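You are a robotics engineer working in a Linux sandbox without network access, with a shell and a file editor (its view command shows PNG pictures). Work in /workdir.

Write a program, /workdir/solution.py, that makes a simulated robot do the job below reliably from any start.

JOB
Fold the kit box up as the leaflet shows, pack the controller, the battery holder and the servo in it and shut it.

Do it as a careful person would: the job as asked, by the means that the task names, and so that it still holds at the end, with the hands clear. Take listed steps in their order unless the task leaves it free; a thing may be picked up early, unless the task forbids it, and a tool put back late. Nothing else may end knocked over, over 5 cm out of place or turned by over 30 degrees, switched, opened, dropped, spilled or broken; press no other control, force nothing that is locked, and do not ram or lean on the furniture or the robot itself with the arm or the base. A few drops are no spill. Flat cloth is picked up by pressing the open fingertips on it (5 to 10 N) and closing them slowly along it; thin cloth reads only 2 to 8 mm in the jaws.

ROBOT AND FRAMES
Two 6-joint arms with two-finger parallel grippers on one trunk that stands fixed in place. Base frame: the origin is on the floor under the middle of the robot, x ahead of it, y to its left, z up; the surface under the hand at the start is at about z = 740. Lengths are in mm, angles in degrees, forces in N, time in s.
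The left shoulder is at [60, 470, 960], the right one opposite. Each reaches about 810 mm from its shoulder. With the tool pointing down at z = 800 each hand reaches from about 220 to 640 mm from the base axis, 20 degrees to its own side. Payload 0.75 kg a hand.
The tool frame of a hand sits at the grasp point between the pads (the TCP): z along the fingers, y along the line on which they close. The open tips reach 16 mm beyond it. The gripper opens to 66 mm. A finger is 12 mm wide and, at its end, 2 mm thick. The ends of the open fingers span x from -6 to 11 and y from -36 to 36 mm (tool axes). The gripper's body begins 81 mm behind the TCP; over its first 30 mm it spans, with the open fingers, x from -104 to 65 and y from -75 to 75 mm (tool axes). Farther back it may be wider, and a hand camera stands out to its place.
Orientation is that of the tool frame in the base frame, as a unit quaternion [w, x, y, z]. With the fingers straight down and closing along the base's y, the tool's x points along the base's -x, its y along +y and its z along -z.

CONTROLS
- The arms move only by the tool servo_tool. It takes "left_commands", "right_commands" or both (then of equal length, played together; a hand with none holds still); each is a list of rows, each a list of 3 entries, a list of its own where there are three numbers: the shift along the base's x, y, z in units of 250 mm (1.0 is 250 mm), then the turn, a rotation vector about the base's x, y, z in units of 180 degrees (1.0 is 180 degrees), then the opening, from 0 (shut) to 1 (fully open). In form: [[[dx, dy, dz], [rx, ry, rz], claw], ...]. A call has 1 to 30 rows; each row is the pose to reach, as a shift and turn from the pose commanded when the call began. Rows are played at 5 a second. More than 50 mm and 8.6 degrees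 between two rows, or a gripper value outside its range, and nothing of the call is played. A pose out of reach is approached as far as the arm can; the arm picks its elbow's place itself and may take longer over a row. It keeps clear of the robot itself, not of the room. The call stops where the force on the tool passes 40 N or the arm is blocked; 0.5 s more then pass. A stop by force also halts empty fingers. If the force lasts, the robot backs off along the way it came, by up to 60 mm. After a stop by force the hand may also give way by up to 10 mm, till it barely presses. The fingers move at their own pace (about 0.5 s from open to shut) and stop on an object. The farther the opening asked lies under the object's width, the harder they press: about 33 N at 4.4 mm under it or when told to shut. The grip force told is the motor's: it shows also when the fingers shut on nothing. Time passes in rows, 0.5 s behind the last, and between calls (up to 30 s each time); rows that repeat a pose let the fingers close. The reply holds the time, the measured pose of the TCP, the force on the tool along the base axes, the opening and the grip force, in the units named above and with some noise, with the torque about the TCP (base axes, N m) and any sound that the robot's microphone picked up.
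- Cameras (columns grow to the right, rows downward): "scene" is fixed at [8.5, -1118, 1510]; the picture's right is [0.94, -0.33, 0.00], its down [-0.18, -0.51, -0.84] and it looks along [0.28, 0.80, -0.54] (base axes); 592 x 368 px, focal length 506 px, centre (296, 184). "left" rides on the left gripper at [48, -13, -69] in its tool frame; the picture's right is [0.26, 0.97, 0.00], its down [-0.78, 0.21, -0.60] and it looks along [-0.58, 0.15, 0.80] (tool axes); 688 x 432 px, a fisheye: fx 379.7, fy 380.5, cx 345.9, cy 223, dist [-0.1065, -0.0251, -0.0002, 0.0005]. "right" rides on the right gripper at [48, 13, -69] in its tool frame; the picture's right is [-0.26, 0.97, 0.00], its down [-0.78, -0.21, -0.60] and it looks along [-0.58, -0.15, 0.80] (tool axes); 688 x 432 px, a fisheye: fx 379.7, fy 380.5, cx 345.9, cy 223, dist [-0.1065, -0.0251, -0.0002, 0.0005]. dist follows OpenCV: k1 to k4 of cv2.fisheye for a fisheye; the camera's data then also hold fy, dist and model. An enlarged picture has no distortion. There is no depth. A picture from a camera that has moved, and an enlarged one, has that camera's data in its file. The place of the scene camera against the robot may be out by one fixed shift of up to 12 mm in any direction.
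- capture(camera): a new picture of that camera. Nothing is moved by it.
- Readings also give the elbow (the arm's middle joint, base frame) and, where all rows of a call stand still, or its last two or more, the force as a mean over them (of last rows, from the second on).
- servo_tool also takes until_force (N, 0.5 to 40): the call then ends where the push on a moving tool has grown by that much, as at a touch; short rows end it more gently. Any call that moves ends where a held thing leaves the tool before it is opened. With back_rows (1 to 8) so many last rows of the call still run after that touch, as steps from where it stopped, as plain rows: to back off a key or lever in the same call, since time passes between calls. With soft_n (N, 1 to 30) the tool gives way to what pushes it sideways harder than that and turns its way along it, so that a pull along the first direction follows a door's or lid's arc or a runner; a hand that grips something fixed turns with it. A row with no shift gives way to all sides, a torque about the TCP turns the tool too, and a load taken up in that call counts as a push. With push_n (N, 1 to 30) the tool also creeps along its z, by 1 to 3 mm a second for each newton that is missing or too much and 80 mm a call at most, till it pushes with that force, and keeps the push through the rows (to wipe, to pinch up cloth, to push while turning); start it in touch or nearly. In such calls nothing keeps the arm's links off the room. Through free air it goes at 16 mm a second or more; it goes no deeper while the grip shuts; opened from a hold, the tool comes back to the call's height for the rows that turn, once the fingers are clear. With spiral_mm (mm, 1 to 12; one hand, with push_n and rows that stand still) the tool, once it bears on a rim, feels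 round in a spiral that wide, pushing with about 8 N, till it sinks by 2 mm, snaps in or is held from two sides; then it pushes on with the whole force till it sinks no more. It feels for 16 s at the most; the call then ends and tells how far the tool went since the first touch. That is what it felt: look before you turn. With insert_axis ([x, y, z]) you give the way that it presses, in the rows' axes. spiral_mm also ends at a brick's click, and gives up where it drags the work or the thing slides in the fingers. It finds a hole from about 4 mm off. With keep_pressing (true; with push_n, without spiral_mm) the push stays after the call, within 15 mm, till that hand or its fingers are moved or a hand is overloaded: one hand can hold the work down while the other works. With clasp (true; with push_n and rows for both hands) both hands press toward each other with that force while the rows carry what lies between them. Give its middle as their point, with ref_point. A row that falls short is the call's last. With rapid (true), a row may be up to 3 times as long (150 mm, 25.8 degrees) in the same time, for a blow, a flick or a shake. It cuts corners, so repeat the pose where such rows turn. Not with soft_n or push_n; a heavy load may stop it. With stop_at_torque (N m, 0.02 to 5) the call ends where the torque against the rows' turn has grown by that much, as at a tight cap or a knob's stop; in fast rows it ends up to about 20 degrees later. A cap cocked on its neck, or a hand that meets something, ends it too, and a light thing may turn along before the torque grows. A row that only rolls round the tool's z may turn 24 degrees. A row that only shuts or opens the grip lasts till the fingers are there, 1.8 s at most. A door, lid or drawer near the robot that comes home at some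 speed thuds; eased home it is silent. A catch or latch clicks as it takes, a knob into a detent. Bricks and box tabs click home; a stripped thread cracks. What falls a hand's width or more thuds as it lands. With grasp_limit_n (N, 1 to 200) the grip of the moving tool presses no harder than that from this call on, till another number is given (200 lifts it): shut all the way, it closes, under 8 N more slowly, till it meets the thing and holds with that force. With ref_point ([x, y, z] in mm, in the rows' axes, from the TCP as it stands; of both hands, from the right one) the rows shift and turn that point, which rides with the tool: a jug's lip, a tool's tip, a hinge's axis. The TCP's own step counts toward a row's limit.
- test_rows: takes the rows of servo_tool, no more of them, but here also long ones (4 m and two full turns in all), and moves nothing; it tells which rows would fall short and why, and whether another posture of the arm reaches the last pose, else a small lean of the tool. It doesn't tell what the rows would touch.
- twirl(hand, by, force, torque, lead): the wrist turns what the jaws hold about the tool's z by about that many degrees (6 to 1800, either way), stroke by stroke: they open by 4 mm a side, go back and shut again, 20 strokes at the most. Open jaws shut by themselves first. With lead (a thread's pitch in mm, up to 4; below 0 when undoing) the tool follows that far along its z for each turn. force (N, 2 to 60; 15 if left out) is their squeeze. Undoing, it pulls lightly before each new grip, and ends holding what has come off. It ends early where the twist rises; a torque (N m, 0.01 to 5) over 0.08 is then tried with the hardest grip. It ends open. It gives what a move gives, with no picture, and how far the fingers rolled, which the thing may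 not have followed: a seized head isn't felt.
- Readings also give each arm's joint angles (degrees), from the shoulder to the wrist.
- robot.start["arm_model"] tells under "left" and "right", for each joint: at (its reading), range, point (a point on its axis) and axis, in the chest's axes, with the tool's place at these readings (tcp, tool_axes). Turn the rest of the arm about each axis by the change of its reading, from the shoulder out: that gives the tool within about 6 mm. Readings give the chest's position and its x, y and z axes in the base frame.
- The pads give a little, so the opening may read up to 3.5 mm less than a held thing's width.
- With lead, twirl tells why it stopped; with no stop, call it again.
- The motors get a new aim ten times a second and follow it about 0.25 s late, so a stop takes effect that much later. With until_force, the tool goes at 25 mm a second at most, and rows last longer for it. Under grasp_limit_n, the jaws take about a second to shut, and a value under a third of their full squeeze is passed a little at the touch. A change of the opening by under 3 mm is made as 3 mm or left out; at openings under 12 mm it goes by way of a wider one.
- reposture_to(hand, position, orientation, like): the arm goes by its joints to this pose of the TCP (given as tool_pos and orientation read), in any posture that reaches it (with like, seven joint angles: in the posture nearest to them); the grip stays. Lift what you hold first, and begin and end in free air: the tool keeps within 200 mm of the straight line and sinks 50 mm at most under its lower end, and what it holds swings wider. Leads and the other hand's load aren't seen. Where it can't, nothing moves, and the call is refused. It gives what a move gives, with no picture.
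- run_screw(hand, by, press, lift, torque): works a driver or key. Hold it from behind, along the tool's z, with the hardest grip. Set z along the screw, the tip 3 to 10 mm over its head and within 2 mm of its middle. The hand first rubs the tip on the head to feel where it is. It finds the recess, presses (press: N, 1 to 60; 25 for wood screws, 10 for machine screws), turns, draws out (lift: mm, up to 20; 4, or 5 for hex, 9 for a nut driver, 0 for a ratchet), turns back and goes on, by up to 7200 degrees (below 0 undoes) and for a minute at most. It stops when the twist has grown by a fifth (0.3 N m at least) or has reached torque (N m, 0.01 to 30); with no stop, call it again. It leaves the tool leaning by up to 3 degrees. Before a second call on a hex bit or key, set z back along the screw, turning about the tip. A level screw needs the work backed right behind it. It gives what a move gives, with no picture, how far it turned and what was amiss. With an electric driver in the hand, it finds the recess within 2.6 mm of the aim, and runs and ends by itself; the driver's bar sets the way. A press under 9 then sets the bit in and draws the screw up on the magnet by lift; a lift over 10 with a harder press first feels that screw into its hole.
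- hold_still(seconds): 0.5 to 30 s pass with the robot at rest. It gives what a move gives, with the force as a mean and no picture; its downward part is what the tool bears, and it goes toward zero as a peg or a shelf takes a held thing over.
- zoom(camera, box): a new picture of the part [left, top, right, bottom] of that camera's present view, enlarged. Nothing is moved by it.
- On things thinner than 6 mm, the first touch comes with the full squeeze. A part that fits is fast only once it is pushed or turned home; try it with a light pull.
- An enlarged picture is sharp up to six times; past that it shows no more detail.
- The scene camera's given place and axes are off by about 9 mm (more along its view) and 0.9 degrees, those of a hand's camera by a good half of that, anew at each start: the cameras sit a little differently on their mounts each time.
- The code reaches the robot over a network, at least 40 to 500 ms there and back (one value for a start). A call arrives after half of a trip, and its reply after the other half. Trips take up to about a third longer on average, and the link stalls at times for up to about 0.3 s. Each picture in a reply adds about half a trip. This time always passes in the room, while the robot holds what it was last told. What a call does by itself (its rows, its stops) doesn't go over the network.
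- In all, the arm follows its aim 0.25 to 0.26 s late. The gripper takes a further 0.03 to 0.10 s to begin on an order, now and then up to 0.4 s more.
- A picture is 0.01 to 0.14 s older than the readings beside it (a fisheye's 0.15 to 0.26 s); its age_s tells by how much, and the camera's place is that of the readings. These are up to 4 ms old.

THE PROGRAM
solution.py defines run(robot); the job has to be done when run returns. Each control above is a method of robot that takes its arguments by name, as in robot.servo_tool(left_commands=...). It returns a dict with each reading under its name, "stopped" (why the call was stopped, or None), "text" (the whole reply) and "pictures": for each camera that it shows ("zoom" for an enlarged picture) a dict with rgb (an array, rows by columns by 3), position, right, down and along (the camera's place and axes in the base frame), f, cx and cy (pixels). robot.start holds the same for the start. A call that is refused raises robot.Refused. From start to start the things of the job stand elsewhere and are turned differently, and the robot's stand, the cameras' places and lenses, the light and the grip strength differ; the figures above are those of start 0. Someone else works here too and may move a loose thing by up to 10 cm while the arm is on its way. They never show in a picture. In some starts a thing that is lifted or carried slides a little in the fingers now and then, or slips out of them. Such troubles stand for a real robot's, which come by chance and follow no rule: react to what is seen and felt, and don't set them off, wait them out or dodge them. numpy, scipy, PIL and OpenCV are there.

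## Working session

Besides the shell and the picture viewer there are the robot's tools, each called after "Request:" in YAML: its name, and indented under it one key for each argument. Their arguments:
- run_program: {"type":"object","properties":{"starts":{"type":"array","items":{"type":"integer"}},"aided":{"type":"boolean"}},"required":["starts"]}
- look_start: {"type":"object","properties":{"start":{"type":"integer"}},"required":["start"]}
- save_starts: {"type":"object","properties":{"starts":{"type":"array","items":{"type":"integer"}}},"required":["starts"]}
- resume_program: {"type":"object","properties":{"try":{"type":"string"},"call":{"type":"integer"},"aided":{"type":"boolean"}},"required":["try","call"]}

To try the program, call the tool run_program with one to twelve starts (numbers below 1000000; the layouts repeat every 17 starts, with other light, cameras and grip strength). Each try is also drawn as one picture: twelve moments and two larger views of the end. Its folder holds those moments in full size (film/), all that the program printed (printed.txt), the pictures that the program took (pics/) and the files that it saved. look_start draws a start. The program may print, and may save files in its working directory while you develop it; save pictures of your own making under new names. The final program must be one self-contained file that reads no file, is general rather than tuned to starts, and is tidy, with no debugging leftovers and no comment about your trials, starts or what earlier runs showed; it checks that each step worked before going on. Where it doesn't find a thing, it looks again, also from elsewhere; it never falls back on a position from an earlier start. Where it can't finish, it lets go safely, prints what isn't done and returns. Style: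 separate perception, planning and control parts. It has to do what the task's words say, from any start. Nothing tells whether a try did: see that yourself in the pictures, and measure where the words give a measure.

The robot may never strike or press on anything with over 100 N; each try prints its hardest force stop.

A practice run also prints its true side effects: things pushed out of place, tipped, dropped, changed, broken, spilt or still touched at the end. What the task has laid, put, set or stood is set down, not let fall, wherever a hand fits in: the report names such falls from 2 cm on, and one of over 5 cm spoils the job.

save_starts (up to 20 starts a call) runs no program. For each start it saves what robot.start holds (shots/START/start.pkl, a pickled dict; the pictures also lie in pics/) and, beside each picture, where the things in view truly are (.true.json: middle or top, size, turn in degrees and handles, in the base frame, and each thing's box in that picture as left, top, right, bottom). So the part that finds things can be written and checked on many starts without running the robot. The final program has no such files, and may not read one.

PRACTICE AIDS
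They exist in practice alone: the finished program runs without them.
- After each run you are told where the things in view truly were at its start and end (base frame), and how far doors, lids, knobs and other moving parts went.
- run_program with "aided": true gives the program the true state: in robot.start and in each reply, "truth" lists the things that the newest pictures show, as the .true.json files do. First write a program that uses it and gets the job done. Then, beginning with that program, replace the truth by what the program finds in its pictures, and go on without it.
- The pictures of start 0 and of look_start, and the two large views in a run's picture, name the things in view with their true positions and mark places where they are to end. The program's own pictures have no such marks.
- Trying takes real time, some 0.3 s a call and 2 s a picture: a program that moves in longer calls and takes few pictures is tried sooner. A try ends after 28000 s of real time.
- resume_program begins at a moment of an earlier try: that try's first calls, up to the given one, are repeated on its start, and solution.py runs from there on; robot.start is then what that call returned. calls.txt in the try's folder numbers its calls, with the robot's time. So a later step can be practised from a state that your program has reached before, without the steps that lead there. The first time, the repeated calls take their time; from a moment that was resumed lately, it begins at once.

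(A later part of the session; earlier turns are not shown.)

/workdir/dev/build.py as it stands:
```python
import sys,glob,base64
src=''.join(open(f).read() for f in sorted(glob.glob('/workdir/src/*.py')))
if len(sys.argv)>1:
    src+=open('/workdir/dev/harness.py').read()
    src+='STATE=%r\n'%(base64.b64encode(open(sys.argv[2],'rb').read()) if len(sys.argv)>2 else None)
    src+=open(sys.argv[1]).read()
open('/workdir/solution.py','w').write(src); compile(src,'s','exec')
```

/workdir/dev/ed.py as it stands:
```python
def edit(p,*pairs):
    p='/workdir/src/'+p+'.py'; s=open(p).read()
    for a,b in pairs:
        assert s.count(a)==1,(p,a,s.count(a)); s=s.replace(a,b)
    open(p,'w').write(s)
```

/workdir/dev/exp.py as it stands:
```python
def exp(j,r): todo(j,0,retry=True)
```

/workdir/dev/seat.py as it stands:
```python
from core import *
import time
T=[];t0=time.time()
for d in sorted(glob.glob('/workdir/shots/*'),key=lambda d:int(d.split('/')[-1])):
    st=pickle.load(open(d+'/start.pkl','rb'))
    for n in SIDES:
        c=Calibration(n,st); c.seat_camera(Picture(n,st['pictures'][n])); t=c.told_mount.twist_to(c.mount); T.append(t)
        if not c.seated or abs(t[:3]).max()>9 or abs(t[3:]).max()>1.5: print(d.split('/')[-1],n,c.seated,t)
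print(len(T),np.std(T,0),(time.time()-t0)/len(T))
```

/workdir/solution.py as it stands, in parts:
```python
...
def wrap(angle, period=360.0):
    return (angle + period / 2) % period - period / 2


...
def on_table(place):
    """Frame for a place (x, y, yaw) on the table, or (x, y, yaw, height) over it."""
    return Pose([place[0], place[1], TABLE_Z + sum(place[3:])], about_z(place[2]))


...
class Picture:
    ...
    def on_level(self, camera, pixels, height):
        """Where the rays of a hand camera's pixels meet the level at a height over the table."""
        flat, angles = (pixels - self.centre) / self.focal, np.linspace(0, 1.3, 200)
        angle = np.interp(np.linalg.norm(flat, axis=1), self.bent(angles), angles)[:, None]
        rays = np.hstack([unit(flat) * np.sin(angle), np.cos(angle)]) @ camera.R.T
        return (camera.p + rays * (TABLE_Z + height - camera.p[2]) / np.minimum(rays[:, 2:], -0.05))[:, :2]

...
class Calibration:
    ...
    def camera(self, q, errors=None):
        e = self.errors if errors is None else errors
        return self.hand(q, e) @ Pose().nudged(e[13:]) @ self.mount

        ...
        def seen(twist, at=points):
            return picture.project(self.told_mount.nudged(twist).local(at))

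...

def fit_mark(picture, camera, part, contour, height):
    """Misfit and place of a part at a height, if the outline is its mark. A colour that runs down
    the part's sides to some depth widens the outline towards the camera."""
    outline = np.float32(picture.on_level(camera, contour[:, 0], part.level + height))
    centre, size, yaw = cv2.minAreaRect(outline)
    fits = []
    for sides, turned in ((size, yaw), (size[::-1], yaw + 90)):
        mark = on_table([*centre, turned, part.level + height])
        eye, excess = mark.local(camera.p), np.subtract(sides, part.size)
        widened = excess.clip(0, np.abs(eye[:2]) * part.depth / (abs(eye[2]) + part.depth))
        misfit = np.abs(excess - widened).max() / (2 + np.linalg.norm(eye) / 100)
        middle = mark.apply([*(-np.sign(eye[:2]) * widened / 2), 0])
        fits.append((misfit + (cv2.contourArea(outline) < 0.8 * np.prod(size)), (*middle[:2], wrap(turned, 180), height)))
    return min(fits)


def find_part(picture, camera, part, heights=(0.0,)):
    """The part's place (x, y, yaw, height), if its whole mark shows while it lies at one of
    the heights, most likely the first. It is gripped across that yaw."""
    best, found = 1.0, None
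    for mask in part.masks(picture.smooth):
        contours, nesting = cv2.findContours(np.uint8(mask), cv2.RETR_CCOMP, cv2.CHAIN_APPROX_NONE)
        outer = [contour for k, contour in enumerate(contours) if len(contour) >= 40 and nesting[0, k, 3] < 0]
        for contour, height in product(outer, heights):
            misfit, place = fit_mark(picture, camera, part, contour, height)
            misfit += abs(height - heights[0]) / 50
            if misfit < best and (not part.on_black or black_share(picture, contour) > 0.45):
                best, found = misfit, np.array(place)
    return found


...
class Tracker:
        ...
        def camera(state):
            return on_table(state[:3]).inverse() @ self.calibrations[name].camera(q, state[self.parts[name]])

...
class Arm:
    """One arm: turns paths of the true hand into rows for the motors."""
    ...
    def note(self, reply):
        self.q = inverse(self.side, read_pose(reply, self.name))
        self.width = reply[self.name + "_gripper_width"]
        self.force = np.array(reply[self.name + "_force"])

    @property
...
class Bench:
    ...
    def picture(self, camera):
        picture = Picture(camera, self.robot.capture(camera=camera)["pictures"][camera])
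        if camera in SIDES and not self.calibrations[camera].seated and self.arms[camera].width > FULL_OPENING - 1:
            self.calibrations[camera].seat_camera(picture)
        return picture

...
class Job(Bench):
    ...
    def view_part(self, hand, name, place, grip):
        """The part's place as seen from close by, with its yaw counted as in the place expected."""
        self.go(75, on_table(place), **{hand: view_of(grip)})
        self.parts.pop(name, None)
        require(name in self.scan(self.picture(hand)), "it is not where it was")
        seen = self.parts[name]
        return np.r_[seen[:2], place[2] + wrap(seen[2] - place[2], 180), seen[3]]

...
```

```bash
cd /workdir; grep -l "Could not" runs/0[6-9]*/printed.txt | wc -l; grep -h "Could not" runs/07*/printed.txt | sort | uniq -c | sort -rn | cut -c1-170 | head -30
```

```text
20
     10 Could not find the box: it does not show.
      3 Could not raise one side: it lies flat again.
      3 Could not get the controller out of the way: the left arm cannot reach.
      3 Could not fold up the near wing: it leans outwards.
      2 Could not pack the controller: stopped in row 6 (left hand): the held thing left the tool; the commanded pose is now the measured one.
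      2 Could not pack the battery holder: the left hand has shut on 35 mm, not on 40 mm.
      1 Could not shut the lid: injected.
      1 Could not roll in the front wall: stopped in row 7 (left hand): the force on the tool passed its limit at 40 N (the readings are from after the stop); the command
      1 Could not roll in the front wall: stopped in row 17 (left hand): the force on the tool passed its limit at 40 N (the readings are from after the stop); the comman
      1 Could not roll in the front wall: its tabs have not clicked home.
      1 Could not roll in the front wall: it does not stay up.
      1 Could not raise the other side: stopped in row 15 (right hand): the force on the tool passed its limit at 40 N (the readings are from after the stop); the command
      1 Could not raise the other side: it lies flat again.
      1 Could not raise one side: stopped in row 15 (right hand): the force on the tool passed its limit at 40 N (the readings are from after the stop); the commanded pos
      1 Could not raise one side: it has slipped out of the fingers.
      1 Could not pack the servo: the left hand has shut on 0 mm, not on 40 mm.
      1 Could not pack the controller: it has slipped out of the fingers.
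      1 Could not pack the battery holder: it has slipped out of the fingers.
      1 Could not get the controller out of the way: the left hand has shut on 7 mm, not on 50 mm.
      1 Could not get the controller out of the way: the left hand has shut on 15 mm, not on 50 mm.
```

```bash
cd /workdir && cat dev/harness.py; cat dev/sum.py; cat dev/m.sh; grep "slipped out" runs/*/printed.txt | cut -c1-170
```

```text
import pickle, base64, traceback, sys, types, time
np.set_printoptions(precision=1, suppress=True, linewidth=200)
def tname(n): return 'kit box '+{'front':'front wall','top':'wall top','inner':'inner wall','back':'back wall','flap':'lid flap'}.get(n,n.replace('far','left').replace('near','right').replace('wing','lid wing'))
def short(n): return ''.join(w[0] for w in n.split()) if ' ' in n else n
_log=open('log.txt','w'); _ml=open('moves.txt','w')
def log(*a): print(*a,file=_log,flush=True); print(*a,file=_ml,flush=True)
STD=('stopped','text','t','truth','pictures','chest position','chest axes','taken')
PICS=[]; LOOKS=[]; J=[None]
class Spy:
    def __init__(s,robot): s.n=0; s.t=0; s.attach(robot); s.scene={**robot.start['pictures']['scene'],'rgb':np.zeros((4,4,3))}
    def attach(s,robot): s.r=robot; s.start=robot.start; s.Refused=robot.Refused; s.truth=robot.start.get('truth')
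    def __getstate__(s): return dict(n=s.n,t=s.t,scene=s.scene)
    def __setstate__(s,d): s.__dict__.update(d)
    def __getattr__(s,name):
        if name.startswith('__'): raise AttributeError(name)
        def f(**kw):
            r=getattr(s.r,name)(**kw); s.n+=1; s.truth=r.get('truth'); s.t=r.get('t',s.t)
            if 'left_force' in r: s.lastr=r
            odd=[f'{k}: {v}' for k,v in r.items() if k not in STD and not k.startswith(('left_','right_')) and 'joints allow' not in k and 'times' not in k and not k.startswith('stop') and 'mean' not in k]
            if r['stopped'] or odd: log('  !!',s.n,(r['stopped'] or '')[:110],str(odd)[:200])
            for c,p in r['pictures'].items(): PICS.append((s.n,kw.get('camera'),p,s.truth)); cv2.imwrite(f'c{s.n:03d}_{c}.jpg',p['rgb'][...,::-1])
            return r
        return f
    def true(s):
        t={x['name']:x for x in s.truth or []}; b=t.get('kit box')
        return (f"box {b['centre']} {wrap(b['yaw']+180):.0f} tilt {b['tilt']} ".replace('.0','') if b else '')+' '.join(f"{short(h)}={t[tname(h)]['now']:.0f}" for h in HINGES if tname(h) in t and abs(t[tname(h)]['now'])>1.5)
    def snap(s,label,at=(0,0,25),size=330):
        pic=Picture('scene',s.scene); d=pic.told.local(J[0].tracker.box.apply(at)); u,v=pic.project(d); w=size/2*pic.focal[0]/d[2]
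        s.zoom(camera='scene',box=[int(max(0,u-w)),int(max(0,v-w*.62)),int(min(592,u+w)),int(min(368,v+w*.62))]); log(f'[{s.n}] snap {label}:',s.true())
    def cam(s,c,label=''): s.capture(camera=c); log(f'[{s.n}] cam {label}:',s.true())
_m=types.ModuleType('kit'); sys.modules['kit']=_m
def register():
    for k,v in list(globals().items()):
        if isinstance(v,type) and v.__module__==Pose.__init__.__module__ or isinstance(v,type) and issubclass(v,tuple) and hasattr(v,'_fields'):
            v.__module__='kit'; setattr(_m,k,v)
_update=Tracker.update
def _upd(s,picture,*a,**k):
    before=(s.x.copy(),s.P.copy()); t0=time.process_time(); ok=_update(s,picture,*a,**k); r=J[0].robot; t={x['name']:x for x in r.truth or []}; b=t.get('kit box')
    LOOKS.append(dict(n=r.n,x=before[0],P=before[1],after=s.x.copy(),ok=ok,sense=J[0].arms[picture.camera].sense,push=J[0].arms[picture.camera].push))
    log(f'[{r.n}] look {picture.camera[0]} {"ok" if ok else "FAIL"} {s.sighting.count} {s.sighting.support:.2f}',s.place,('T%d,%d,%d'%(*b['centre'][:2],wrap(b['yaw']+180)) if b else ''),' '.join(f"{short(h)}={a:.0f}"+('?' if s.doubt(h)>3 else '')+(f"/{t[tname(h)]['now']:.0f}" if tname(h) in t else '') for i,(h,a) in enumerate(s.angles.items()) if before[1][3+i,3+i]>4 or (tname(h) in t and abs(t[tname(h)]['now']-a)>3)))
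    return ok
Tracker.update=_upd
_rows=Arm.rows; SAMP={}
def _r(s,samples): SAMP.setdefault(s.name,[]).extend(samples); return _rows(s,samples)
Arm.rows=_r
_play=Motion.play; MOVES=[]
def _p(s,paths,free=False,**o):
    SAMP.clear()
    try: return _play(s,paths,free,**o)
    finally:
        B=J[0].tracker.box; r=s.robot
        MOVES.append(dict(n=r.n,x=J[0].tracker.x.copy(),s={n:[(p.p,p.R,g) for p,g,_ in SAMP.get(n,[(a.goal,a.opening,0)])] for n,a in s.arms.items()}))
        for n in paths:
            a=s.arms[n]; print(f'  {r.n} t{r.t:.0f} {n[0]}{"~" if free else " "}',B.local(a.pose.p).round().astype(int),'e',(a.pose.p-a.goal.p)@B.R,'F',(a.force@B.R).round().astype(int),f'w{a.width:.1f}',f"{getattr(r,'__dict__').get('lastr',{}).get(n+'_finger_force',0):.0f}N",file=_ml,flush=True)
Motion.play=_p
def save(name):
    j=J[0]; pickle.dump(j,open(f'state_{name}.pkl','wb')); log('STATE',name,'call',j.robot.n,'t',j.robot.t)
def run(robot):
    register()
    if STATE: j=pickle.loads(base64.b64decode(STATE)); j.robot.attach(robot)
    else: j=Job(Spy(robot))
    J[0]=j; T=j.tracker
    if len(T.x)<3+len(HINGES)+2*len(Calibration.SPREAD):
        T.x=np.insert(T.x,3,0); T.P=np.insert(np.insert(T.P,3,0,0),3,0,1); T.P[3,3]=.01; T.parts={n:slice(v.start+1,v.stop+1) for n,v in T.parts.items()}
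    try: exp(j,j.robot)
    except Exception: log(*[f"{f.name}:{f.lineno}" for f in traceback.extract_tb(sys.exc_info()[2])[2:]],repr(sys.exc_info()[1])[:200])
    pickle.dump(dict(pics=PICS,looks=LOOKS,moves=MOVES,cal=j.calibrations),open('rec.pkl','wb'))
def todo(j,a=0,b=99,retry=False):
    for k,(title,step) in list(enumerate(j.steps()))[a:b]:
        log('##',k,title)
        if retry: assert j.attempt(title,step)
        else: step()
        save(str(k+1))
    log('END',j.robot.true())
_scan=Job.scan
def _sc(s,picture):
    seen=_scan(s,picture); t={x['name']:x for x in s.robot.truth or []}
    if seen: print(f'[{s.robot.n}] scan',*[f"{n[:4]}{p[:3].round().astype(int)}"+('/%d,%d,%d'%(*t[n]['centre'][:2],wrap(t[n]['yaw']+90*(n=='servo'),180)) if n in t else '') for n,p in seen.items()],file=_ml,flush=True)
    return seen
Job.scan=_sc
# sum.py RUNPREFIX: one line per run
import sys,glob,re
for d in sorted(glob.glob(f'/workdir/runs/{sys.argv[1]}*')):
    L=open(d+'/log.txt').read().split('\n'); step=None; ev=[]
    for l in L:
        if l.startswith('##'): step=l.split()[1]
        if '!!' in l and 'click' not in l and 'left the tool' not in l: ev.append(f"s{step}:{l.split()[1]} {' '.join(l.split()[2:])[:60]}")
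    print(d.split('/')[-1],L[-2][:150],ev)
# m.sh RUN FROMSTEP [TOSTEP] [file]: compact log
f=$(ls -d /workdir/runs/$1* | tail -1)/${4:-moves.txt}
sed -n "/^## $2 /,/^## $((${3:-98}+1)) /p" $f | grep -v '^STATE' | sed -E 's/ +/ /g; s/\[ /[/g; s/ \]/]/g; s/ tilt 0//; s/stopped in //; s/: the held thing left.*/ slip/; s/\. / /g; s/\.\]/]/g'
runs/071_start28/printed.txt:Could not pack the controller: it has slipped out of the fingers.
runs/071_start41/printed.txt:Could not pack the battery holder: it has slipped out of the fingers.
runs/079_start113/printed.txt:Could not raise one side: it has slipped out of the fingers.
```

```bash
cd /workdir && cp -r src /tmp/src_079 && cat > /tmp/e.py <<'EOF'
import sys; sys.path.insert(0,'/workdir/dev')
from ed import edit
edit('b_things',
('''def fit_mark(picture, camera, part, contour, height):
    """Misfit and place of a part at a height, if the outline is its mark. A colour that runs down
    the part's sides to some depth widens the outline towards the camera."""
    outline = np.float32(picture.on_level(camera, contour[:, 0], part.level + height))''',
'''def fit_mark(picture, camera, part, contour):
    """Misfit and place of a part, if the outline is its mark. A colour that runs down the part's
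    sides to some depth widens the outline towards the camera."""
    outline = np.float32(picture.on_level(camera, contour[:, 0], part.level))'''),
('on_table([*centre, turned, part.level + height])','on_table([*centre, turned, part.level])'),
('(*middle[:2], wrap(turned, 180), height)))','(*middle[:2], wrap(turned, 180))))'),
('''def find_part(picture, camera, part, heights=(0.0,)):
    """The part's place (x, y, yaw, height), if its whole mark shows while it lies at one of
    the heights, most likely the first. It is gripped across that yaw."""''',
'''def find_part(picture, camera, part):
    """The part's place (x, y, yaw), if its whole mark shows. It is gripped across that yaw."""'''),
('''        outer = [contour for k, contour in enumerate(contours) if len(contour) >= 40 and nesting[0, k, 3] < 0]
        for contour, height in product(outer, heights):
            misfit, place = fit_mark(picture, camera, part, contour, height)
            misfit += abs(height - heights[0]) / 50
''',
'''        outer = [contour for k, contour in enumerate(contours) if len(contour) >= 40 and nesting[0, k, 3] < 0]
        for contour in outer:
            misfit, place = fit_mark(picture, camera, part, contour)
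'''))
edit('e_job',('wrap(seen[2] - place[2], 180), seen[3]]','wrap(seen[2] - place[2], 180)]'))
edit('c_control',('''        self.force = np.array(reply[self.name + "_force"])
''',''))
s=open('/workdir/dev/harness.py').read()
if '_note=' not in s:
    s+='''_note=Arm.note
def _n(s,reply): _note(s,reply); s.force=np.array(reply[s.name+'_force'])
Arm.note=_n
'''
    open('/workdir/dev/harness.py','w').write(s)
EOF
python3 /tmp/e.py && python3 dev/build.py dev/exp.py && python3 -m pyflakes solution.py 2>/dev/null | head; timeout 500 python3 dev/seat.py 2>&1 | tail -8
```

```text
107 right True [ 3.06  2.64 -9.44  0.78  0.14  0.11]
111 right True [ 9.26 -1.19 -3.00  0.10  0.45  0.32]
112 left True [  5.82  -2.89 -10.65  -0.16  -0.25   0.07]
117 right True [-10.89  -2.18   8.46  -0.04  -0.39  -0.26]
120 right True [ 9.65 -3.20 -7.51 -0.04 -0.31 -0.51]
128 right True [10.84  2.07 -7.30  0.02 -0.09 -0.30]
138 right True [-4.42  0.29 10.53  0.10  0.01  0.33]
114 [4.42 3.18 4.81 0.35 0.30 0.30] 0.7692111960628576
```

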